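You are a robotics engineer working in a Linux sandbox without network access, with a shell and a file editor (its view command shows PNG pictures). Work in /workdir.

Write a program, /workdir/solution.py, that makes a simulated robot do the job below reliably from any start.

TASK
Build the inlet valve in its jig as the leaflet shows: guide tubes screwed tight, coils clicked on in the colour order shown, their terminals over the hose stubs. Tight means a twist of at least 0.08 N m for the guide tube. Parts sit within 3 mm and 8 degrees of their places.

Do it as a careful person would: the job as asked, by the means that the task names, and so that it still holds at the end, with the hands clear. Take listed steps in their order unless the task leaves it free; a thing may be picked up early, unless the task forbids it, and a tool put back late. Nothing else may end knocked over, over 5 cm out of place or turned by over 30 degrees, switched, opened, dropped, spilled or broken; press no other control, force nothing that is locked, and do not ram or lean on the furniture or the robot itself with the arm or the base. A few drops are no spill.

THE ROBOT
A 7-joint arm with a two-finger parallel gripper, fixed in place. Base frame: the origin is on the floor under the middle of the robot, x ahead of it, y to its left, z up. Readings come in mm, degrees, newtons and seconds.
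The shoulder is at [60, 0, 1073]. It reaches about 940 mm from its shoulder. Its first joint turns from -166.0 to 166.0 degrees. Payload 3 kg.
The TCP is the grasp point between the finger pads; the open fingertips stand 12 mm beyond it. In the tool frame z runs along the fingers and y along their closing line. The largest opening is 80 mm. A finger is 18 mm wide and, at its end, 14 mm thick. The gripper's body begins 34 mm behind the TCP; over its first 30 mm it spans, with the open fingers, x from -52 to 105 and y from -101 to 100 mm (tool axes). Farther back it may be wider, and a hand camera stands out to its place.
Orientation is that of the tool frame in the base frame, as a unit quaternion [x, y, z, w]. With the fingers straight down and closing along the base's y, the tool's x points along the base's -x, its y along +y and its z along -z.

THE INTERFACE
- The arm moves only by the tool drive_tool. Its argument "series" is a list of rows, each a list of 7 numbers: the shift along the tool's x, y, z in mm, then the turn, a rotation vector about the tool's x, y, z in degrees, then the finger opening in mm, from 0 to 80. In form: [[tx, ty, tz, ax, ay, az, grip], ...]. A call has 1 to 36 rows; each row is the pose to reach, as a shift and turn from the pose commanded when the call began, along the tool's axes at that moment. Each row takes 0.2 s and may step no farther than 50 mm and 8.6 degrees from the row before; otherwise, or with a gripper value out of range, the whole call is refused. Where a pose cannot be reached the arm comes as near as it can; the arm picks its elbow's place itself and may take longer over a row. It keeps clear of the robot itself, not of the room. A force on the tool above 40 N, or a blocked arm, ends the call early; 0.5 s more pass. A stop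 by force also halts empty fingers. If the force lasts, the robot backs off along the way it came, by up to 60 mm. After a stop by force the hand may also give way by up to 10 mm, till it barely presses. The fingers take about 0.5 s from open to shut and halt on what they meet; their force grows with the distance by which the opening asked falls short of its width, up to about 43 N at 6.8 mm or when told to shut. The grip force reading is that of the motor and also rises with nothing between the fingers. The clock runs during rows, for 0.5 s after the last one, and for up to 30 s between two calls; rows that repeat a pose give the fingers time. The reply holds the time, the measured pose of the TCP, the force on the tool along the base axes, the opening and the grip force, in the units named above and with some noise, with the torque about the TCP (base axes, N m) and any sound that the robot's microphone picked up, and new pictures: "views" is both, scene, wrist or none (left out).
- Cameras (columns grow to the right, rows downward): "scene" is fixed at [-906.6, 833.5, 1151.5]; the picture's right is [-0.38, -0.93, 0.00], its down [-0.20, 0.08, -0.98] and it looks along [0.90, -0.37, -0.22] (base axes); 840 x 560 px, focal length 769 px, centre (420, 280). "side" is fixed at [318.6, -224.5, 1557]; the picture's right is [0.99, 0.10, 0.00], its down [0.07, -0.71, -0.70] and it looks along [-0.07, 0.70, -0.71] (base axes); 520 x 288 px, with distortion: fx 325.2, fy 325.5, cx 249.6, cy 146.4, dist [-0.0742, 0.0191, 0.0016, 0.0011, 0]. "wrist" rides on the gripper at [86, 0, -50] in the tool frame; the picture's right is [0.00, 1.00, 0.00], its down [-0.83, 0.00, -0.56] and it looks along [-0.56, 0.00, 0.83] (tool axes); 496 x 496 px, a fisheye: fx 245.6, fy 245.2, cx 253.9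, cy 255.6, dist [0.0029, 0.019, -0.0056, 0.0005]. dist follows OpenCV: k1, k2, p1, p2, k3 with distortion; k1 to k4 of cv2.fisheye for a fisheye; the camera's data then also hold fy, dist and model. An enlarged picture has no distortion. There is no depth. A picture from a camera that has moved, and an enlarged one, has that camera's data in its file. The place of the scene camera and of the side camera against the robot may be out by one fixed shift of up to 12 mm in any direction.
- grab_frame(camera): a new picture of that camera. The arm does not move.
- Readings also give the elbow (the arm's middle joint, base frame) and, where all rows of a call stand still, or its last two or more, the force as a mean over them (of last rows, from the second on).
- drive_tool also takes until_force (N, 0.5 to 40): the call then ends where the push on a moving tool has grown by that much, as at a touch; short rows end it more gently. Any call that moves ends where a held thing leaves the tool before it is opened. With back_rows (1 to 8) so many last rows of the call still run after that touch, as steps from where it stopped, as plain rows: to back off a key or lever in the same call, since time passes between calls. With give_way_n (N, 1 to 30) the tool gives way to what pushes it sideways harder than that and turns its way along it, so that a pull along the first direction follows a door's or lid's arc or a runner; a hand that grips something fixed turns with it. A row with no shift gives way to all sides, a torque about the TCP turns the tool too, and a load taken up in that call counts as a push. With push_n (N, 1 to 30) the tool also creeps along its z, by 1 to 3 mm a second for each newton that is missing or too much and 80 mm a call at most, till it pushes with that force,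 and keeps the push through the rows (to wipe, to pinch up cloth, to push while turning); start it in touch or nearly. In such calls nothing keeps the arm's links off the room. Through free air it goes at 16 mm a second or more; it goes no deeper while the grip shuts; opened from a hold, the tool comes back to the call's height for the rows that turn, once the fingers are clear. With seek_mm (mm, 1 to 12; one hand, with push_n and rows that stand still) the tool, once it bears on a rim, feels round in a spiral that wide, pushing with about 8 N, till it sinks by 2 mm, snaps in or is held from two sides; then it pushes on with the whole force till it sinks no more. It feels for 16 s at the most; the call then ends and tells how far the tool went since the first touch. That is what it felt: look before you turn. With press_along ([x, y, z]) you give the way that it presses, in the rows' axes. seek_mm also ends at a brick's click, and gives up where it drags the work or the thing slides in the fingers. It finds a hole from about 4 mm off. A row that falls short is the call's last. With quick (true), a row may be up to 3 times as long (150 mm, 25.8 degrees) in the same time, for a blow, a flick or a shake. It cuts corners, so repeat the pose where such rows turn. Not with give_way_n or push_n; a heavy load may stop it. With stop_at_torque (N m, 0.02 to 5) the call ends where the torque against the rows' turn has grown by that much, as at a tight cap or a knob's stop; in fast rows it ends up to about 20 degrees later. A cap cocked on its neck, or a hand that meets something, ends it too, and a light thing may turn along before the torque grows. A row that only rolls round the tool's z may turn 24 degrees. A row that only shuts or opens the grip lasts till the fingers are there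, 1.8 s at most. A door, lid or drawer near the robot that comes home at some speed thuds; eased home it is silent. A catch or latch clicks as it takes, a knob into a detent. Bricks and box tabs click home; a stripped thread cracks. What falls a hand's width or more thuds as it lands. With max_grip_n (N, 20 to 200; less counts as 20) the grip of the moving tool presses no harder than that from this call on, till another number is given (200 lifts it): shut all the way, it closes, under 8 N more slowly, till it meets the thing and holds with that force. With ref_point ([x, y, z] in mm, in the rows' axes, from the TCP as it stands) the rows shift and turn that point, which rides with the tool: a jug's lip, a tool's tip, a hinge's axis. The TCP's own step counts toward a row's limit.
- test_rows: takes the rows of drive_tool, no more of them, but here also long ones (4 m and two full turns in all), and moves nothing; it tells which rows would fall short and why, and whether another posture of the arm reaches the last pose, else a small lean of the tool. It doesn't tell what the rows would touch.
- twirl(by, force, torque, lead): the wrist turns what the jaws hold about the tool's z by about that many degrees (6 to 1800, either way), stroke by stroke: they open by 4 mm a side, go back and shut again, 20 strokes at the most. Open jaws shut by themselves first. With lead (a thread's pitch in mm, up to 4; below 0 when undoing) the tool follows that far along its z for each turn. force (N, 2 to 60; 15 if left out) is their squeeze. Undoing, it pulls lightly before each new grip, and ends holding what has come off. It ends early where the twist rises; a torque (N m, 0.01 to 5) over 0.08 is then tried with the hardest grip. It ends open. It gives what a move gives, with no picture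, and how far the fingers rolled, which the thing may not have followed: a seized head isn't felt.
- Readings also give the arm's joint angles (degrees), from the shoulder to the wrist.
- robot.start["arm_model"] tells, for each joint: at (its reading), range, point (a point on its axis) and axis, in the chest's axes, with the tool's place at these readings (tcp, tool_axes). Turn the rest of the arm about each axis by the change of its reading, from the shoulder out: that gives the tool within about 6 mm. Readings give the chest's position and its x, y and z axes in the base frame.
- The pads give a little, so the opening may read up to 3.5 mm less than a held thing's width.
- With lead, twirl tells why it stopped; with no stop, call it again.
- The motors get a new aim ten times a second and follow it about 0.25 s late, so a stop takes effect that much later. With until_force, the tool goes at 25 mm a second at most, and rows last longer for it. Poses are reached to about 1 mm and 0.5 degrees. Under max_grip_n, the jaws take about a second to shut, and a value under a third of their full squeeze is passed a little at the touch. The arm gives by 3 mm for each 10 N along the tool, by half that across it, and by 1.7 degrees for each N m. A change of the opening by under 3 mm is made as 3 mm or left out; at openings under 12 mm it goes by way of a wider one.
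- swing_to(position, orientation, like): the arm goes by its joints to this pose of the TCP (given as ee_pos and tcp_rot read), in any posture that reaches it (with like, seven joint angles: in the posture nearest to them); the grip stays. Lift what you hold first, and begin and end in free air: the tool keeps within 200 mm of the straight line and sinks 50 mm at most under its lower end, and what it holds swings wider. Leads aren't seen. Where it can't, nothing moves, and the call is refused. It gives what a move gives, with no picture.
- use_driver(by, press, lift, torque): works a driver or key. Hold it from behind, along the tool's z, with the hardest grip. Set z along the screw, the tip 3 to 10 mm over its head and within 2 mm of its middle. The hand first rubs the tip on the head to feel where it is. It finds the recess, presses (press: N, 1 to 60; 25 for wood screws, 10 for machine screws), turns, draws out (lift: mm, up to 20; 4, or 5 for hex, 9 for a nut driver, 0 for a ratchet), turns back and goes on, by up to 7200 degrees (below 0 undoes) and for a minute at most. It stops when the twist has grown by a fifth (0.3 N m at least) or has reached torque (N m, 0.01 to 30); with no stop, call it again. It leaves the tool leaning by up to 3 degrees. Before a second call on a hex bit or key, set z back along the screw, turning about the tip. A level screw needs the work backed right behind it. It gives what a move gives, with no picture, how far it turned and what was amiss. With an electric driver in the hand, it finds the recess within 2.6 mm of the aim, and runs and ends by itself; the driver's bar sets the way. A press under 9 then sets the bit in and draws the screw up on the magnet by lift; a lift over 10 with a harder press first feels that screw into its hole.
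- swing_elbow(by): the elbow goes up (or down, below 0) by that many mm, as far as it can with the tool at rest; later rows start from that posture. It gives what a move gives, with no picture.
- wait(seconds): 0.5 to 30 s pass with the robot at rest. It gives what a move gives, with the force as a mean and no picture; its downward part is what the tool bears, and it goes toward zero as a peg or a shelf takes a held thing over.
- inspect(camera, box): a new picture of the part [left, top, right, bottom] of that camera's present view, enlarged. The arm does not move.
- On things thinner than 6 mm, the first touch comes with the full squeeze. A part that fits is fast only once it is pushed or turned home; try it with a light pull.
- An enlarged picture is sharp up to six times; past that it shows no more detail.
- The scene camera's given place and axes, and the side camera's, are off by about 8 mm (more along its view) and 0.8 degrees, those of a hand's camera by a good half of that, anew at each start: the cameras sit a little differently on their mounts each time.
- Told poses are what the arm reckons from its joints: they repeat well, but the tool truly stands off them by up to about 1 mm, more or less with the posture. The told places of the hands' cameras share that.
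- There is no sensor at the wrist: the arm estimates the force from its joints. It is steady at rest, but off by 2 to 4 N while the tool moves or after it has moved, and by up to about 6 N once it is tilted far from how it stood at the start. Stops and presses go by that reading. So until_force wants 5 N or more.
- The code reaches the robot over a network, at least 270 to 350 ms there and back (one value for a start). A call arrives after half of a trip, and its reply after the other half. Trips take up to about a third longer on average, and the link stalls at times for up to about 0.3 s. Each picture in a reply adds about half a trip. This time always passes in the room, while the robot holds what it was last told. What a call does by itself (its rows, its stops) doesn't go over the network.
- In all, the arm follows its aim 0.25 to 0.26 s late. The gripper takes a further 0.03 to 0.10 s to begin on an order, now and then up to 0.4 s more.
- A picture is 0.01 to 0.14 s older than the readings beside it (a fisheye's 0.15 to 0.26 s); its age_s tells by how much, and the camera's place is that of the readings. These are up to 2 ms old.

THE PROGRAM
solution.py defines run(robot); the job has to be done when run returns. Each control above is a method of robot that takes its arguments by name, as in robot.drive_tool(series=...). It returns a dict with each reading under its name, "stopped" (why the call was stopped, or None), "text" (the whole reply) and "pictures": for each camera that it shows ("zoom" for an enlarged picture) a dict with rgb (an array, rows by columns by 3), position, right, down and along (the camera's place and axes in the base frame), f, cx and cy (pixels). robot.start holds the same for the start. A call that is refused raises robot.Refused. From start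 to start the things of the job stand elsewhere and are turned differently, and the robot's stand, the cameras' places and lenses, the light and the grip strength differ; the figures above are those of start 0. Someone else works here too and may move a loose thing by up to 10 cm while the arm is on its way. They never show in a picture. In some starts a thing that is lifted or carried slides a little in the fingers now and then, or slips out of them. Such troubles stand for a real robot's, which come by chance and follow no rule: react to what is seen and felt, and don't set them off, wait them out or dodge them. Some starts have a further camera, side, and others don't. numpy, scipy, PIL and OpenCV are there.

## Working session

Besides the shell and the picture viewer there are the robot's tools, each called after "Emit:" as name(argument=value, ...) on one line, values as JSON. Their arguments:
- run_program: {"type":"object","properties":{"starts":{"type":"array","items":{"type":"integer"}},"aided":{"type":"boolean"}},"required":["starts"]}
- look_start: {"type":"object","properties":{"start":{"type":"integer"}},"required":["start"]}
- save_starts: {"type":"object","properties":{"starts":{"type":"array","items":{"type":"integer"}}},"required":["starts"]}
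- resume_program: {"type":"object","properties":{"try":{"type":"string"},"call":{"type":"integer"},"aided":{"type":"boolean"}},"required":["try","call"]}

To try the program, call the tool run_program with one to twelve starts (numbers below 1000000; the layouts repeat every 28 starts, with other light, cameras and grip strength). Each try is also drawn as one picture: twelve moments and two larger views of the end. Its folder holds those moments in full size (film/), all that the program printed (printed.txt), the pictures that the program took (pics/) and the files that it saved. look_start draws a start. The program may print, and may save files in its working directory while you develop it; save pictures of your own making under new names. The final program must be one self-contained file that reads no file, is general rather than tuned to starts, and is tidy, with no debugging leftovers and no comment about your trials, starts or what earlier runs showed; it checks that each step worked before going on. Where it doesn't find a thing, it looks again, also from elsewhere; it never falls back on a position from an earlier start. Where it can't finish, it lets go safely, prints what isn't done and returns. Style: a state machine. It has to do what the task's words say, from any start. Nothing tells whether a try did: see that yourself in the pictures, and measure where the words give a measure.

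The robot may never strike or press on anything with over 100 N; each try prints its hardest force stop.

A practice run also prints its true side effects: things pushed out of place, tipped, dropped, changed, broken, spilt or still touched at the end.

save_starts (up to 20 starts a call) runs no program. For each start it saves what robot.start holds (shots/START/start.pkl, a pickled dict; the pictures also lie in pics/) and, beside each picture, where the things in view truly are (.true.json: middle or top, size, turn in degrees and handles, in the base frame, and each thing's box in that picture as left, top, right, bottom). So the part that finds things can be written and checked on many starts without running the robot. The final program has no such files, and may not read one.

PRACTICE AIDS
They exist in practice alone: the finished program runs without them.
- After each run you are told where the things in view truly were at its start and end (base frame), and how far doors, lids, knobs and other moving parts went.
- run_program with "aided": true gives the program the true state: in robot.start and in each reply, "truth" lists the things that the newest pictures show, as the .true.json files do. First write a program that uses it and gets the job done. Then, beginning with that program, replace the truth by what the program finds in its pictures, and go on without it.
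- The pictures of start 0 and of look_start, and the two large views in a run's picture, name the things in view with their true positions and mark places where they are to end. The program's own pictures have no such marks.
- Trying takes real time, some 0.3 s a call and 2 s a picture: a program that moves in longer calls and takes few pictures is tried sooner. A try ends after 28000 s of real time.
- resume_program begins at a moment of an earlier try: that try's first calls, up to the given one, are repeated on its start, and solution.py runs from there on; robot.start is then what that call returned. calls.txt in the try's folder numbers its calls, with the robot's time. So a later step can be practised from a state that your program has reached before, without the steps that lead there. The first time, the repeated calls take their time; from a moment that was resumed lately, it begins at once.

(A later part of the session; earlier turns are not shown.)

Emit:
run_program(starts=[28,29,31], aided=true)

```text
start 28: the program ran to its end; ended at 40 s after 39 calls; force stops 0; side effects: none; picture: runs/007_start28/film.png
truly, at the start (base frame, mm): diaphragm middle [391.0, 439.0, 764.0], turned 43.0 degrees; plunger middle [63.0, 595.0, 768.0], turned -82.0 degrees; diaphragm middle [178.0, 395.0, 764.0], turned -111.0 degrees; plunger middle [240.0, 552.0, 768.0], turned -30.0 degrees; diaphragm middle [183.0, 675.0, 764.0], turned 22.0 degrees; plunger middle [115.0, 457.0, 768.0], turned -166.0 degrees; inlet strainer middle [15.0, 715.0, 767.0], turned -97.0 degrees; guide tube middle [420.0, 194.0, 767.0], turned 8.0 degrees; red coil middle [320.0, 483.0, 769.0], turned 46.0 degrees; guide tube middle [189.0, 317.0, 759.0],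 turned -124.0 degrees; blue coil middle [267.0, 294.0, 769.0], turned 170.0 degrees; guide tube middle [361.0, 255.0, 767.0], turned -124.0 degrees; green coil middle [545.0, 209.0, 755.0], turned 59.0 degrees; inlet valve body middle [241.0, 453.0, 778.0], turned -45.0 degrees; inlet valve board middle [247.0, 460.0, 751.0], turned -45.0 degrees
truly, at the end (base frame, mm): diaphragm middle [391.0, 439.0, 764.0], turned 43.0 degrees; plunger middle [63.0, 595.0, 768.0], turned -82.0 degrees; diaphragm middle [178.0, 395.0, 764.0], turned -111.0 degrees; plunger middle [240.0, 552.0, 768.0], turned -30.0 degrees; diaphragm middle [183.0, 675.0, 764.0], turned 22.0 degrees; plunger middle [115.0, 457.0, 768.0], turned -166.0 degrees; inlet strainer middle [15.0, 715.0, 767.0], turned -97.0 degrees; guide tube middle [420.0, 194.0, 767.0], turned 8.0 degrees; red coil middle [320.0, 483.0, 769.0], turned 46.0 degrees; guide tube middle [189.0, 317.0, 759.0], turned -124.0 degrees; blue coil middle [267.0, 294.0, 769.0], turned 170.0 degrees; guide tube middle [361.0, 255.0, 767.0], turned -124.0 degrees; green coil middle [545.0, 209.0, 755.0], turned 59.0 degrees; inlet valve body middle [241.0, 453.0, 778.0], turned -45.0 degrees; inlet valve board middle [247.0, 460.0, 751.0], turned -45.0 degrees; inlet valve leaflet middle [430.0, 688.0, 873.0], turned -36.0 degrees
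board [261.46 457.69 767.04] -45.082105057438916 0.7855494224687107
body [257.14 462.35 758.8 ] 0.6833965287655035
leaf [-14.26 183.17   5.36] [58.25  3.86  8.21] 0.8715844760262041
body [253.2  458.33 762.4 ] 0.6174825981255867
body [255.03 460.4  760.78] 0.5552858617111024
body [257.01 462.32 757.84] 0.6599476376254376
body [249.58 468.18 760.34] 0.6270989715100942
body [239.6  461.13 755.67] 0.3808709623374558
cal [ 4.94 -8.39  2.26] [ 5.15 -6.54  2.92] [0.32 0.05 0.34] B [248.07 460.12 753.57] -45.31888249968045 bias [-0.35  0.45  0.68] [0.68 0.62 0.57 0.67 0.66 0.62]

start 29: the program ran to its end; ended at 40 s after 39 calls; force stops 0; side effects: none; picture: runs/007_start29/film.png
truly, at the start (base frame, mm): diaphragm middle [130.0, 427.0, 764.0], turned -120.0 degrees; plunger middle [122.0, 530.0, 768.0], turned 61.0 degrees; diaphragm middle [85.0, 444.0, 764.0], turned -172.0 degrees; plunger middle [39.0, 763.0, 754.0], turned 160.0 degrees; diaphragm middle [320.0, 494.0, 764.0], turned 141.0 degrees; plunger middle [175.0, 690.0, 768.0], turned 15.0 degrees; inlet strainer middle [61.0, 513.0, 767.0], turned 123.0 degrees; guide tube middle [452.0, 158.0, 760.0], turned -56.0 degrees; red coil middle [420.0, 301.0, 769.0], turned 28.0 degrees; guide tube middle [464.0, 236.0, 767.0], turned 26.0 degrees; blue coil middle [326.0, 139.0, 756.0], turned -77.0 degrees; guide tube middle [389.0, 251.0, 767.0], turned 23.0 degrees; green coil middle [588.0, 331.0, 761.0], turned 94.0 degrees; inlet valve body middle [241.0, 454.0, 778.0], turned -45.0 degrees; inlet valve board middle [247.0, 460.0, 751.0], turned -45.0 degrees
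truly, at the end (base frame, mm): diaphragm middle [130.0, 427.0, 764.0], turned -120.0 degrees; plunger middle [122.0, 530.0, 768.0], turned 61.0 degrees; diaphragm middle [85.0, 444.0, 764.0], turned -172.0 degrees; plunger middle [39.0, 763.0, 754.0], turned 160.0 degrees; diaphragm middle [320.0, 494.0, 764.0], turned 141.0 degrees; plunger middle [175.0, 690.0, 768.0], turned 15.0 degrees; inlet strainer middle [61.0, 513.0, 767.0], turned 123.0 degrees; guide tube middle [452.0, 158.0, 760.0], turned -56.0 degrees; red coil middle [420.0, 301.0, 769.0], turned 28.0 degrees; guide tube middle [464.0, 236.0, 767.0], turned 26.0 degrees; blue coil middle [326.0, 139.0, 756.0], turned -77.0 degrees; guide tube middle [389.0, 251.0, 767.0], turned 23.0 degrees; green coil middle [588.0, 331.0, 761.0], turned 94.0 degrees; inlet valve leaflet middle [341.0, 735.0, 873.0], turned -49.0 degrees; inlet valve body middle [241.0, 454.0, 778.0], turned -45.0 degrees; inlet valve board middle [247.0, 460.0, 751.0], turned -45.0 degrees
board [243.27 461.38 755.15] -45.28534344788068 0.9125457465382683
body [243.93 460.42 753.12] 0.697249571949376
leaf [-136.67  159.94   -1.92] [59.14 -2.76 -3.99] 0.9548213980732771
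body [244.85 461.37 751.56] 0.6345714267762318
body [244.88 461.2  752.49] 0.5971476983667952
body [243.99 460.32 753.07] 0.7178456602852489
body [245.93 456.95 751.97] 0.7014850014608366
body [250.1  457.45 752.49] 0.664880703322672
cal [-3.02  2.12 -0.77] [-2.46  2.09 -0.56] [-0.02 -0.1  -0.44] B [247.13 459.56 753.35] -44.76361606589786 bias [0.41 0.23 0.74] [0.7  0.6  0.54 0.71 0.69 0.65]

start 31: the program ran to its end; ended at 40 s after 39 calls; force stops 0; side effects: none; picture: runs/007_start31/film.png
truly, at the start (base frame, mm): diaphragm middle [427.0, 624.0, 764.0], turned -116.0 degrees; plunger middle [557.0, 455.0, 768.0], turned -109.0 degrees; diaphragm middle [374.0, 535.0, 763.0], turned -145.0 degrees; plunger middle [356.0, 421.0, 745.0], turned -87.0 degrees; diaphragm middle [397.0, 359.0, 764.0], turned 51.0 degrees; plunger middle [488.0, 657.0, 754.0], turned -177.0 degrees; inlet strainer middle [547.0, 638.0, 767.0], turned 54.0 degrees; guide tube middle [618.0, 206.0, 766.0], turned 15.0 degrees; red coil middle [547.0, 144.0, 769.0], turned 48.0 degrees; guide tube middle [586.0, -62.0, 759.0], turned -105.0 degrees; blue coil middle [493.0, 57.0, 769.0], turned 0.0 degrees; guide tube middle [517.0, -2.0, 767.0], turned -139.0 degrees; green coil middle [598.0, 291.0, 769.0], turned 47.0 degrees; inlet valve body middle [491.0, 300.0, 778.0], turned -90.0 degrees; inlet valve board middle [500.0, 300.0, 751.0], turned -90.0 degrees; inlet valve leaflet middle [771.0, 401.0, 873.0], turned -92.0 degrees
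truly, at the end (base frame, mm): diaphragm middle [427.0, 624.0, 764.0], turned -116.0 degrees; plunger middle [557.0, 455.0, 768.0], turned -109.0 degrees; diaphragm middle [374.0, 535.0, 763.0], turned -145.0 degrees; plunger middle [356.0, 421.0, 745.0], turned -87.0 degrees; diaphragm middle [397.0, 359.0, 764.0], turned 51.0 degrees; plunger middle [488.0, 657.0, 754.0], turned -177.0 degrees; inlet strainer middle [547.0, 638.0, 767.0], turned 54.0 degrees; guide tube middle [618.0, 206.0, 766.0], turned 15.0 degrees; red coil middle [547.0, 144.0, 769.0], turned 48.0 degrees; guide tube middle [586.0, -62.0, 759.0], turned -105.0 degrees; blue coil middle [493.0, 57.0, 769.0], turned 0.0 degrees; guide tube middle [517.0, -2.0, 767.0], turned -139.0 degrees; green coil middle [598.0, 291.0, 769.0], turned 47.0 degrees; inlet valve leaflet middle [771.0, 401.0, 873.0], turned -92.0 degrees; inlet valve body middle [491.0, 300.0, 778.0], turned -90.0 degrees; inlet valve board middle [500.0, 300.0, 751.0], turned -90.0 degrees
board [498.47 309.78 763.  ] -90.67790354582823 0.8312078090504472
body [499.03 305.44 761.62] 0.6645638746085706
leaf [-105.72  162.7    -2.18] [58.55 -1.29 -1.54] 0.9427794196006971
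body [496.2  304.94 758.7 ] 0.5888809734897051
body [498.31 304.37 760.33] 0.589056717606007
body [501.77 304.08 761.03] 0.6751565992387397
body [495.27 297.68 761.05] 0.6681228821882563
body [501.46 292.83 760.71] 0.6591805026944685
cal [-5.57 -0.23  6.18] [-3.27 -2.75  6.61] [-0.5  -0.51 -0.47] B [501.23 299.84 753.61] -90.07227653444488 bias [ 0.04 -0.87  1.06] [0.65 0.63 0.61 0.68 0.65 0.61]
```

```bash
cd /workdir && ls && ls src exp tools runs && wc -l src/* exp/* && cat tools/mk.sh && cat src/a_geometry.py src/b_shapes.py
```

```text
__pycache__
exp
pics
runs
shots
solution.py
src
start0
tmp
tools
exp:
base.py
e1.py
e2.py
e3.py
e4.py
h1.py

runs:
003_start2
004_start2
005_start2
006_start2
007_start28
007_start29
007_start31

src:
a_geometry.py
b_shapes.py
c_vision.py
d_kin.py
e_models.py
f_scene.py
g_room.py
h_hand.py

tools:
dev.py
dims.py
logmont.py
mk.sh
mont.py
stats.py
   95 src/a_geometry.py
   92 src/b_shapes.py
  252 src/c_vision.py
   79 src/d_kin.py
   46 src/e_models.py
   94 src/f_scene.py
  100 src/g_room.py
   95 src/h_hand.py
   56 exp/base.py
   24 exp/e1.py
   22 exp/e2.py
   17 exp/e3.py
   36 exp/e4.py
   42 exp/h1.py
 1050 total
#!/bin/bash
# mk.sh upto-letter extra files...
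cd /workdir; up=$1; shift
{ for f in src/*.py; do b=$(basename $f); [[ "${b:0:1}" > "$up" ]] || cat $f; done; cat "$@" </dev/null; } > solution.py
python3 -m py_compile solution.py && wc -l solution.py
"""Builds the inlet valve in its jig.

Lengths are in mm and angles in degrees. A pose is a 4x4 matrix. The program finds the board and the valve body,
calibrates the hand camera on the body, reads the coil order off the leaflet and then takes the parts in the leaflet's
order. Each part is located by fitting its model to picture edges, stood up if it lies, carried, put in and checked.
"""
from dataclasses import dataclass, field

import cv2
import numpy as np
from scipy import ndimage
from scipy.spatial.transform import Rotation

# ---------------------------------------------------------------------------------------------------------------------
# Poses
# ---------------------------------------------------------------------------------------------------------------------

X, Y, Z = np.eye(3)
DOWN = np.diag([-1.0, 1.0, -1.0])


def unit(v):
    v = np.asarray(v, float)
    return v / np.maximum(np.linalg.norm(v, axis=-1, keepdims=True), 1e-12)


def turn(rotvec):
    return Rotation.from_rotvec(np.array(rotvec, float), degrees=True).as_matrix()


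def rotvec(matrix):
    return Rotation.from_matrix(matrix).as_rotvec(degrees=True)


def pose(rotation=np.eye(3), position=(0, 0, 0)):
    result = np.eye(4)
    result[:3, :3], result[:3, 3] = rotation, position
    return result


def shift(x=0.0, y=0.0, z=0.0):
    return pose(position=(x, y, z))


def spin(degrees):
    return pose(turn(Z * degrees))


def inverse(frame):
    return pose(frame[:3, :3].T, -frame[:3, :3].T @ frame[:3, 3])


def carry(frame, points):
    return np.asarray(points, float) @ frame[:3, :3].T + frame[:3, 3]


def moved(frame, by):
    return pose(frame[:3, :3], frame[:3, 3] + by)


def angle(a, b):
    return float(np.degrees(np.arccos(np.clip(unit(a) @ unit(b), -1, 1))))


def heading(v):
    return float(np.degrees(np.arctan2(v[1], v[0])))


def wrap(degrees, period=360):
    return (degrees + period / 2) % period - period / 2


def aligning(a, b):
    """The smallest rotation that takes direction a to direction b."""
    axis = np.cross(a, b)
    if np.linalg.norm(axis) < 1e-9:
        axis = np.cross(a, X if abs(a[0]) < 0.9 else Y)
    return turn(unit(axis) * angle(a, b))


def gap(a, b):
    """Distance and angle between two poses."""
    return np.linalg.norm(a[:3, 3] - b[:3, 3]), np.linalg.norm(rotvec(a[:3, :3].T @ b[:3, :3]))


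def sphere_points(count):
    k = np.arange(count) + 0.5
    z, around = 1 - 2 * k / count, np.pi * (1 + 5 ** 0.5) * k
    return np.c_[np.sqrt(1 - z * z) * np.cos(around), np.sqrt(1 - z * z) * np.sin(around), z]


def grid(*axes):
    return np.stack(np.meshgrid(*axes, indexing="ij"), -1).reshape(-1, len(axes)).astype(float)


# ---------------------------------------------------------------------------------------------------------------------
# Shapes
# ---------------------------------------------------------------------------------------------------------------------

FACETS = 40
VIEW_DIRECTIONS = sphere_points(700)
TEMPLATE_POINTS = 72


def circle(radius, z, facets=FACETS):
    around = (np.arange(facets) + 0.5) * 2 * np.pi / facets
    return np.c_[radius * np.cos(around), radius * np.sin(around), np.full(facets, z)]


def rounded_square(half, corner, z):
    ring = circle(corner, z)
    ring[:, :2] += np.sign(ring[:, :2]) * (half - corner)
    return ring


def lathe(*profile, facets=FACETS):
    """A solid of revolution as a stack of rings; the (radius, height) profile runs up the outside."""
    return np.array([circle(max(radius, 1e-3), z, facets) for radius, z in profile])


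def block(xs, ys, zs):
    corners = np.array([[xs[1], ys[1]], [xs[0], ys[1]], [xs[0], ys[0]], [xs[1], ys[0]]], float)
    middle = corners.mean(0) + 1e-3 * (corners - corners.mean(0))
    return np.array([np.c_[ring, np.full(4, z)] for ring, z in
                     ((middle, zs[0]), (corners, zs[0]), (corners, zs[1]), (middle, zs[1]))])


class Shape:
    """A union of solids that can tell which of its edges show from a viewpoint."""

    def __init__(self, *solids, step=1.2):
        quads, edges = [], []
        for rings in solids:
            beside = np.roll(rings, -1, 1)
            quad = np.stack([rings[:-1], beside[:-1], beside[1:], rings[1:]], 2)
            normal = unit(np.cross(quad[:, :, 2] - quad[:, :, 0], quad[:, :, 3] - quad[:, :, 1]))
            quads.append(np.concatenate([quad, normal[:, :, None]], 2).reshape(-1, 5, 3))
            edges.append(np.stack([rings[1:-1], beside[1:-1], normal[:-1], normal[1:]], 2).reshape(-1, 4, 3))
            edges.append(np.stack([rings[:-1], rings[1:], normal, np.roll(normal, 1, 1)], 2).reshape(-1, 4, 3))
        quads, edges = np.concatenate(quads), np.concatenate(edges)
        self.quads, self.normals = quads[:, :4], quads[:, 4]
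        self.corners = np.unique(self.quads.reshape(-1, 3).round(2), axis=0)
        self.middle = (self.corners.min(0) + self.corners.max(0)) / 2
        self.radius = np.linalg.norm(self.corners - self.middle, axis=1).max()
        length = np.linalg.norm(edges[:, 1] - edges[:, 0], axis=1)
        bend = np.einsum("ij,ij->i", edges[:, 2], edges[:, 3])
        count = np.where((length > 0.2) & (bend < 0.9999), np.ceil(length / step), 0).astype(int)
        owner = np.repeat(np.arange(len(edges)), count)
        along = (np.arange(len(owner)) - np.repeat(np.cumsum(count) - count, count) + 0.5) / count[owner]
        start, end, self.left, self.right = edges[owner].transpose(1, 0, 2)
        self.points, self.tangents = start + along[:, None] * (end - start), unit(end - start)
        self.lengths, self.sharp = length[owner] / count[owner], bend[owner] < 0.87
        self.templates = {}

    def hides(self, eye, points, margin=0.4):
        """Which points lie behind this shape as seen from the eye."""
        height = np.einsum("ij,ij->i", eye - self.quads[:, 0], self.normals)
        front = height > 0
        corners, rays = (self.quads[front] - eye).astype(np.float32), (points - eye).astype(np.float32)
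        behind = rays @ self.normals[front].T.astype(np.float32) < -(height[front] + margin / 4).astype(np.float32)
        for k in range(4):
            behind &= rays @ np.cross(corners[:, k], corners[:, (k + 1) % 4] - corners[:, k]).T <= 0
        which, face = np.nonzero(behind)
        closing = -np.einsum("ij,ij->i", unit(rays[which]), self.normals[front][face])
        ahead = np.linalg.norm(rays[which], axis=1) - height[front][face] / closing
        hidden = np.zeros(len(points), bool)
        hidden[which[ahead > margin]] = True
        return hidden

    def outline(self, eye):
        """Points, tangents and weights of the edges that show; outer edges weigh more than creases."""
        left, right = (np.einsum("ij,ij->i", eye - self.points, side) > 0 for side in (self.left, self.right))
        index = np.nonzero((left != right) | (self.sharp & left & right))[0]
        index = index[~self.hides(eye, self.points[index], 1.0)]
        weights = self.lengths[index] * np.where(left[index] != right[index], 1.0, 0.5)
        return self.points[index], self.tangents[index], weights

    def template(self, direction):
        """An evenly thinned outline from one of the fixed view directions."""
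        if direction not in self.templates:
            points, tangents, weights = self.outline(self.middle + 250 * VIEW_DIRECTIONS[direction])
            total = np.cumsum(weights)
            index = np.searchsorted(total, (np.arange(TEMPLATE_POINTS) + 0.5) * total[-1] / TEMPLATE_POINTS)
            self.templates[direction] = np.stack([points[index], tangents[index]])
        return self.templates[direction]
```

```bash
cd /workdir && cat src/c_vision.py src/d_kin.py src/e_models.py
```

```text
# ---------------------------------------------------------------------------------------------------------------------
# Pictures and model fitting
# ---------------------------------------------------------------------------------------------------------------------

EDGE_CONTRAST = 0.012
RESPONSE_BORDER = 100


def sample(image, pixels):
    """Bilinear lookup; pixel coordinates have their origin at the picture's corner."""
    pixels = (pixels - 0.5).astype(np.float32)
    return cv2.remap(image, pixels[..., 0], pixels[..., 1], cv2.INTER_LINEAR, borderMode=cv2.BORDER_REPLICATE)


class View:
    """One picture with its camera."""

    def __init__(self, picture, correction=np.eye(4)):
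        self.rgb = np.asarray(picture["rgb"], np.uint8)
        self.told = pose(np.array([picture["right"], picture["down"], picture["along"]]).T, picture["position"])
        self.frame = self.told @ correction
        self.focal = np.array([picture["f"], picture.get("fy", picture["f"])], float)
        self.centre = np.array([picture["cx"], picture["cy"]], float)
        self.model, self.dist = picture.get("model"), picture.get("dist")
        self.size = np.array(self.rgb.shape[1::-1])
        self.blockers = []
        self._tones = None
        self._responses = {}

    @property
    def eye(self):
        return self.frame[:3, 3]

    @property
    def tones(self):
        """The picture with its dark end stretched, so that edges count alike in light and shade."""
        if self._tones is None:
            smooth = cv2.GaussianBlur(self.rgb.astype(np.float32), (0, 0), 1.0)
            self._tones = np.log(smooth + 10.0)
        return self._tones

    def responses(self, shrink, spread):
        """For each of eight edge directions, how near each pixel of the shrunk picture is to such an edge."""
        if (shrink, spread) not in self._responses:
            dx, dy = (cv2.Sobel(self.tones, -1, *order, scale=1 / 8) for order in ((1, 0), (0, 1)))
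            xx, yy, xy = (cv2.blur((a * b).mean(2), (3, 3)) for a, b in ((dx, dx), (dy, dy), (dx, dy)))
            power, direction = np.hypot(xx - yy, 2 * xy), np.arctan2(2 * xy, xx - yy) * 4 / np.pi
            crest = power > 0.8 * cv2.blur(power, (7, 7))
            strength = crest * power / (power + (1.5 * EDGE_CONTRAST) ** 2)
            disc = cv2.getStructuringElement(cv2.MORPH_ELLIPSE, (2 * spread + 1,) * 2)
            layers = []
            for k in range(8):
                layer = strength * np.clip(1.6 - np.abs(wrap(direction - k, 8)), 0, 1).astype(np.float32)
                layer = cv2.GaussianBlur(cv2.dilate(layer, disc), (0, 0), 0.7 * spread)
                layers.append(np.pad(layer[shrink // 2::shrink, shrink // 2::shrink], RESPONSE_BORDER,
                                     constant_values=0.15))
            self._responses[shrink, spread] = (255 * np.array(layers)).astype(np.uint8)
        return self._responses[shrink, spread]

    def project(self, points):
        return self.lens((np.asarray(points, float) - self.eye) @ self.frame[:3, :3])

    def lens(self, local):
        depth = np.maximum(local[..., 2:], 1e-3)
        if self.model == "fisheye":
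            radius = np.maximum(np.linalg.norm(local[..., :2], axis=-1, keepdims=True), 1e-9)
            off_axis = np.minimum(np.arctan2(radius, local[..., 2:]), 1.5)
            flat = local[..., :2] / radius * off_axis * np.polyval([*self.dist[::-1], 1], off_axis ** 2)
        else:
            flat = local[..., :2] / depth
            if self.model:
                square = np.minimum((flat ** 2).sum(-1, keepdims=True), 2.0)
                flat = flat * (1 + self.dist[0] * square + self.dist[1] * square ** 2)
        return flat * self.focal + self.centre

    def rays(self, pixels):
        flat = (np.asarray(pixels, float) - self.centre) / self.focal
        return np.concatenate([flat, np.ones(flat.shape[:-1] + (1,))], -1) @ self.frame[:3, :3].T

    def inside(self, pixels, margin=0):
        return ((pixels > margin) & (pixels < self.size - margin)).all(-1)

    def scale(self, point):
        """Pixels per mm at a point."""
        return self.focal[0] / max((point - self.eye) @ self.frame[:3, 2], 1.0)

    def blocked(self, points):
        hidden = np.zeros(len(points), bool)
        for shape, frame in self.blockers:
            back = inverse(frame)
            hidden |= shape.hides(carry(back, self.eye), carry(back, points))
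        return hidden


def visible_edges(shape, frame, view):
    points, tangents, weights = shape.outline(carry(inverse(frame), view.eye))
    world = carry(frame, points)
    keep = view.inside(view.project(world), 4)
    keep[keep] = ~view.blocked(world[keep])
    return points[keep], tangents[keep], weights[keep]


@dataclass
class Matches:
    """Model edge points of one view, paired with the picture edges nearest to them."""
    world: np.ndarray
    pull: np.ndarray
    miss: np.ndarray
    trust: np.ndarray
    weights: np.ndarray



def match_edges(edges, frame, view, reach):
    """Searches up to reach mm across each model edge; miss is in mm, pull is its gradient by the point's place."""
    points, tangents, weights = edges
    world = carry(frame, points)
    scale = view.scale(frame[:3, 3])
    pixels = view.project(world)
    along = unit(view.project(world + 0.1 * tangents @ frame[:3, :3].T) - pixels)
    across = along[:, ::-1] * [-1, 1]
    count = int(np.ceil(reach * scale)) + 2
    steps = np.arange(-count, count + 1)
    line = pixels[:, None] + steps[None, :, None] * across[:, None]
    before, on, after = (sample(view.tones, line + k * 2.0 * along[:, None]) for k in (-1, 0, 1))
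    slope = np.linalg.norm(np.gradient(before + on + after, axis=1), axis=2) / 3 / 3 ** 0.5
    sideways = np.linalg.norm(after - before, axis=2) / 4 / 3 ** 0.5
    peak = (slope[:, 1:-1] >= slope[:, :-2]) & (slope[:, 1:-1] > slope[:, 2:])
    clean = np.maximum(slope - 1.5 * sideways, 0)[:, 1:-1] * peak
    strength = clean ** 2 / (clean ** 2 + EDGE_CONTRAST ** 2)
    best = (strength * clean ** 0.25 * np.exp(-1.5 * (steps[1:-1] / count) ** 2)).argmax(1)
    row = np.arange(len(best))
    low, top, high = (slope[row, best + k] for k in range(3))
    offset = steps[best + 1] + np.clip((low - high) / (2 * np.minimum(low - 2 * top + high, -1e-9)), -1, 1)
    local = (world - view.eye) @ view.frame[:3, :3]
    pull = np.c_[across, -(across * local[:, :2]).sum(1) / local[:, 2]] * view.focal[0] / local[:, 2:] / scale
    return Matches(world, pull @ view.frame[:3, :3].T, offset / scale, strength[row, best], weights)


def robust_weights(matches, reach):
    return matches.weights * matches.trust / (1 + (matches.miss / (0.3 * reach)) ** 2) ** 2


def pose_jacobian(matches, pivot):
    return np.c_[matches.pull, np.radians(np.cross(matches.world - pivot, matches.pull))]


def nudged(frame, step, pivot):
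    rotation = turn(step[3:])
    return pose(rotation @ frame[:3, :3], rotation @ (frame[:3, 3] - pivot) + pivot + step[:3])


FREE = np.eye(6)
LEVEL = FREE[:, [0, 1, 2, 5]]
SLIDING = FREE[:, [0, 1, 5]]


def fit(shape, frame, views, reaches=(2.5, 1.5, 0.8, 0.5), freedom=FREE):
    """Moves a pose, within the given freedom, till the shape's edges lie on those of the pictures."""
    for reach in reaches:
        edges = [(visible_edges(shape, frame, view), view) for view in views]
        for _ in range(3):
            pivot = carry(frame, shape.middle)
            normal, push = 0.05 * np.diag([1, 1, 1, 0.1, 0.1, 0.1]), np.zeros(6)
            for shown, view in edges:
                if len(shown[0]):
                    span = max(reach, 2.5 / view.scale(pivot))
                    matches = match_edges(shown, frame, view, span)
                    jacobian, weights = pose_jacobian(matches, pivot), robust_weights(matches, span)
                    normal += jacobian.T @ (jacobian * weights[:, None])
                    push += jacobian.T @ (weights * matches.miss)
            step = freedom @ np.linalg.solve(freedom.T @ normal @ freedom, freedom.T @ push)
            frame = nudged(frame, step, pivot)
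    return frame


def support(shape, frame, views, slack=0.3):
    """The share of the shape's edges that the pictures confirm."""
    found = total = 0.0
    for view in views:
        edges = visible_edges(shape, frame, view)
        if len(edges[0]):
            near = max(slack, 1.0 / view.scale(frame[:3, 3]))
            matches = match_edges(edges, frame, view, near)
            found += (matches.weights * matches.trust * np.exp(-0.5 * (matches.miss / near) ** 2)).sum()
            total += matches.weights.sum()
    return found / max(total, shape.radius * 2)


def scan(shape, rotations, middles, offsets, views, tolerance):
    """Scores each rotation, with the shape's middle at its given place plus each offset, against the pictures."""
    scores = np.zeros((len(rotations), len(offsets)), np.float32)
    centre = middles.mean(0)
    for view in views:
        spread = max(1, round(tolerance * view.scale(centre)))
        shrink = max(1, round(spread / 2))
        maps = view.responses(shrink, spread)
        height, width = maps.shape[1:]
        directions = (unit(view.eye - centre) @ rotations @ VIEW_DIRECTIONS.T).argmax(1)
        points, tangents = np.stack([shape.template(k) for k in directions], 1)
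        world = (points - shape.middle) @ rotations.transpose(0, 2, 1) + middles[:, None]
        pixels = view.project(world)
        along = view.project(world + 0.1 * tangents @ rotations.transpose(0, 2, 1)) - pixels
        layer = np.round(np.arctan2(-along[..., 0], along[..., 1]) * 8 / np.pi).astype(int) % 8
        slides = np.round((view.project(centre + offsets) - view.project(centre)) / shrink).astype(int)
        slides = np.clip(slides, -RESPONSE_BORDER // 2, RESPONSE_BORDER // 2)
        cells = np.clip((pixels / shrink).astype(int) + RESPONSE_BORDER, RESPONSE_BORDER // 2,
                        np.array([width, height]) - 1 - RESPONSE_BORDER // 2)
        starts = ((layer * height + cells[..., 1]) * width + cells[..., 0]).astype(np.int32)
        steps, back = np.unique((slides[:, 1] * width + slides[:, 0]).astype(np.int32), return_inverse=True)
        chunk = max(1, 30000 // len(steps))
        for k in range(0, len(rotations), chunk):
            sums = maps.ravel().take(starts[k:k + chunk, :, None] + steps).sum(1, dtype=np.uint16)
            scores[k:k + chunk] += sums[:, back]
    return scores / (255 * TEMPLATE_POINTS * len(views))


def best_poses(shape, rotations, middles, offsets, scores, count):
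    """The highest scoring poses of a scan that differ clearly from each other."""
    poses = []
    scores = scores.copy()
    for _ in range(count):
        r, o = np.unravel_index(scores.argmax(), scores.shape)
        if scores[r, o] > 0:
            poses.append(pose(rotations[r], middles[r] + offsets[o] - rotations[r] @ shape.middle))
        alike = np.einsum("nij,ij->n", rotations, rotations[r]) > 2.8
        scores[np.ix_(alike, np.linalg.norm(offsets - offsets[o], axis=1) < 4.5)] = 0
    return poses


def calibrate(shape, frame, views, correction, reaches):
    """Finds the hand camera's mounting error and the pose of a level shape seen from several sides."""
    for reach in reaches:
        edges = [visible_edges(shape, frame, view) for view in views]
        for _ in range(3):
            pivot = carry(frame, shape.middle)
            normal, push = 0.02 * np.eye(10), np.zeros(10)
            for shown, view in zip(edges, views):
                matches = match_edges(shown, frame, view, reach)
                own = np.kron(np.eye(2), view.frame[:3, :3])
                jacobian = np.c_[pose_jacobian(matches, pivot) @ LEVEL, -pose_jacobian(matches, view.eye) @ own]
                weights = robust_weights(matches, reach)
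                normal += jacobian.T @ (jacobian * weights[:, None])
                push += jacobian.T @ (weights * matches.miss)
            step = np.linalg.solve(normal, push)
            frame = nudged(frame, LEVEL @ step[:4], pivot)
            correction = correction @ pose(turn(step[7:]), step[4:7])
            for view in views:
                view.frame = view.told @ correction
    return frame, correction


# ---------------------------------------------------------------------------------------------------------------------
# The arm's kinematics
# ---------------------------------------------------------------------------------------------------------------------


class Kinematics:
    """Forward and inverse kinematics for batches of postures, from the model that the robot tells."""

    def __init__(self, start):
        model = start["arm_model"]
        chest = pose(np.array(start["chest axes"], float).T, start["chest position"])
        self.zero = np.array(model["at"], float)
        self.low, self.high = np.array(model["range"], float).T
        self.points = carry(chest, model["point"])
        self.axes = unit(np.array(model["axis"], float) @ chest[:3, :3].T)
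        self.tool = chest @ pose(Rotation.from_matrix(np.array(model["tool_axes"], float).T).as_matrix(), model["tcp"])
        self.shoulder = self.points[0]
        self.crosses = np.cross(np.eye(3)[None], self.axes[:, None])

    def forward(self, postures):
        """Joint points, joint axes and tool poses."""
        turns = np.radians(np.atleast_2d(postures) - self.zero)
        count = len(turns)
        rotation, offset = np.tile(np.eye(3), (count, 1, 1)), np.zeros((count, 3))
        points, axes = np.empty((count, 7, 3)), np.empty((count, 7, 3))
        for j, cross in enumerate(self.crosses):
            points[:, j], axes[:, j] = rotation @ self.points[j] + offset, rotation @ self.axes[j]
            sine, cosine = np.sin(turns[:, j, None, None]), np.cos(turns[:, j, None, None])
            rotation = rotation @ (np.eye(3) + sine * cross + (1 - cosine) * (cross @ cross))
            offset = points[:, j] - rotation @ self.points[j]
        tools = np.tile(np.eye(4), (count, 1, 1))
        tools[:, :3, :3], tools[:, :3, 3] = rotation @ self.tool[:3, :3], rotation @ self.tool[:3, 3] + offset
        return points, axes, tools

    def strain(self, postures):
        """A cost that prefers an upright elbow and joints far from their ends, and its gradient."""
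        ease = np.array([0, 0, 1 / 50, 0, 1 / 110, 0, 0])
        below, above = (np.maximum(25 - room, 0) / 12 for room in (postures - self.low, self.high - postures))
        cost = ((ease * postures) ** 2 + below ** 2 + above ** 2).sum(-1)
        return cost, 2 * (ease ** 2 * postures + (above - below) / 12)

    def converge(self, targets, postures, rounds=30, relax=True):
        """Damped least squares from the given postures; tells which of them arrived."""
        postures = np.array(postures, float)
        for k in range(rounds + 1):
            points, axes, tools = self.forward(postures)
            twist = Rotation.from_matrix(targets[:, :3, :3] @ tools[:, :3, :3].transpose(0, 2, 1)).as_rotvec()
            error = np.c_[(targets[:, :3, 3] - tools[:, :3, 3]) / 300, twist]
            size = np.linalg.norm(error, axis=1)
            if k == rounds:
                return postures, size < 0.002
            jacobian = np.concatenate([np.cross(axes, tools[:, None, :3, 3] - points) / 300, axes], 2)
            damping = (1e-4 + 0.05 * size)[:, None, None] * np.eye(6)
            pseudo = jacobian @ np.linalg.inv(jacobian.transpose(0, 2, 1) @ jacobian + damping)
            drift = np.clip(-0.6 * np.degrees(self.strain(postures)[1]) * 5, -6, 6) * (relax and k < rounds - 7)
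            error -= (np.radians(drift)[:, None] @ jacobian)[:, 0]
            step = np.degrees(pseudo @ error[..., None])[..., 0] + drift
            step /= np.maximum(np.abs(step).max(1, keepdims=True) / 25, 1)
            postures = np.clip(postures + step, self.low + 3, self.high - 3)

    def solutions(self, targets):
        """Several postures for each tool pose, with a cost that is infinite where the pose isn't reached."""
        targets = np.asarray(targets)
        out = targets[:, :3, 3] - 200 * targets[:, :3, 2] - self.shoulder
        seeds = []
        for swivel, wrist in ((0, 0), (-25, 75), (25, -75)):
            seed = np.tile([0.0, 20, swivel, 115, wrist, 60, 0], (len(targets), 1))
            seed[:, 0] = np.degrees(np.arctan2(out[:, 1], out[:, 0])) - swivel
            tools = self.forward(seed)[2]
            relative = tools[:, :3, :3].transpose(0, 2, 1) @ targets[:, :3, :3]
            roll = np.degrees(np.arctan2(relative[:, 1, 0] - relative[:, 0, 1], relative[:, 0, 0] + relative[:, 1, 1]))
            middle = (self.low[6] + self.high[6]) / 2
            seed[:, 6] = np.clip(middle + wrap(roll - middle), self.low[6] + 5, self.high[6] - 5)
            seeds.append(seed)
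        postures, arrived = self.converge(np.tile(targets, (len(seeds), 1, 1)), np.concatenate(seeds))
        cost = np.where(arrived, self.strain(postures)[0], np.inf)
        return postures.reshape(len(seeds), -1, 7).transpose(1, 0, 2), cost.reshape(len(seeds), -1).T


# ---------------------------------------------------------------------------------------------------------------------
# The things of the job. The board's frame has its origin in the middle of its top, x away from the inlet and y away
# from the hose stubs; the valve body shares it. A part's frame has its origin under its middle and z up when fitted.
# ---------------------------------------------------------------------------------------------------------------------

BOARD_HALF = np.array([350.0, 130.0])
BOARD_THICKNESS = 14.0
BOARD = Shape(block((-350, 350), (-130, 130), (-0.1, 0)), step=6)

INLET_X, SEAT_XS = -75.0, (-25.0, 25.0, 75.0)
SEAT_RIM, SEAT_FLOOR, INLET_RIM = 34.0, 23.7, 47.4


def valve_body():
    seat = lathe((0, 2), (16, 2), (16, SEAT_RIM), (12.45, SEAT_RIM), (12.45, SEAT_FLOOR), (1.7, SEAT_FLOOR),
                 (1.7, SEAT_FLOOR - 0.3), (0, SEAT_FLOOR - 0.3))
    inlet = lathe((0, 2), (14.9, 2), (14.9, 27.4), (13.2, 27.4), (13.2, INLET_RIM), (10.2, INLET_RIM), (10.2, 33),
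                  (0, 33))
    stub = carry(pose(turn(X * 90), (0, 0, 12.2)),
                 lathe((0, 14), (5.5, 14), (5.5, 35.4), (6.5, 35.4), (5.5, 42.4), (0, 42.4), facets=20))
    pipe = carry(pose(turn(Y * 90), (0, 0, 12.5)), lathe((0, -75), (10.1, -75), (10.1, 75), (0, 75), facets=20))
    return Shape(block((-105, 105), (-24.8, 24.8), (0, 2.2)), pipe, carry(shift(INLET_X), inlet),
                 *(carry(shift(x), solid) for x in SEAT_XS for solid in (seat, stub)))


def coil_shape():
    core = np.array([circle(7.7, 31), circle(7.7, 0), rounded_square(15.25, 6.3, 0), rounded_square(15.25, 6.3, 31),
                     circle(7.7, 31), circle(7.7, 30.99)])
    yoke = [block(xs, (-8.9, 8.9), (1.2, 30.2)) for xs in ((-16.5, -15.25), (15.25, 16.5))]
    terminals = [block((x - 0.4, x + 0.4), (-29.6, -20.5), (19.6, 26.3)) for x in (-5, 5)]
    return Shape(core, block((-9.9, 9.9), (-20.5, -15.25), (16.5, 29.2)), *yoke, *terminals)


BODY = valve_body()
STRAINER = Shape(lathe((0, 0), (10, 0), (10, 13.5), (0, 13.5)), block((-7, 7), (-2, 2), (13.5, 26.6)))
DIAPHRAGM = Shape(lathe((0, 0), (12, 0), (12, 3.5), (7.45, 3.5), (7.45, 19), (6.2, 19), (5.3, 18.1), (5.3, 11),
                        (0, 11)))
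PLUNGER = Shape(lathe((0, 0), (3.95, 0), (5, 1.1), (5, 26.9), (3.95, 28), (0, 28)))
TUBE = Shape(lathe((0, 15), (8, 15), (8, 1), (9, 0), (11, 0), (12, 1), (12, 7.7), (15.3, 7.7), (15.3, 16.9),
                   (14.4, 16.9), (14.4, 19.5), (7.3, 19.5), (7.3, 52.7), (5.7, 54.4), (0, 54.4)))
COIL = coil_shape()

LEAFLET_SIZE, LEAFLET_LEAN = np.array([420.0, 297.0]), 63.0
LEAFLET = Shape(block((-210, 210), (0, 297), (-0.1, 0)), step=6)
```

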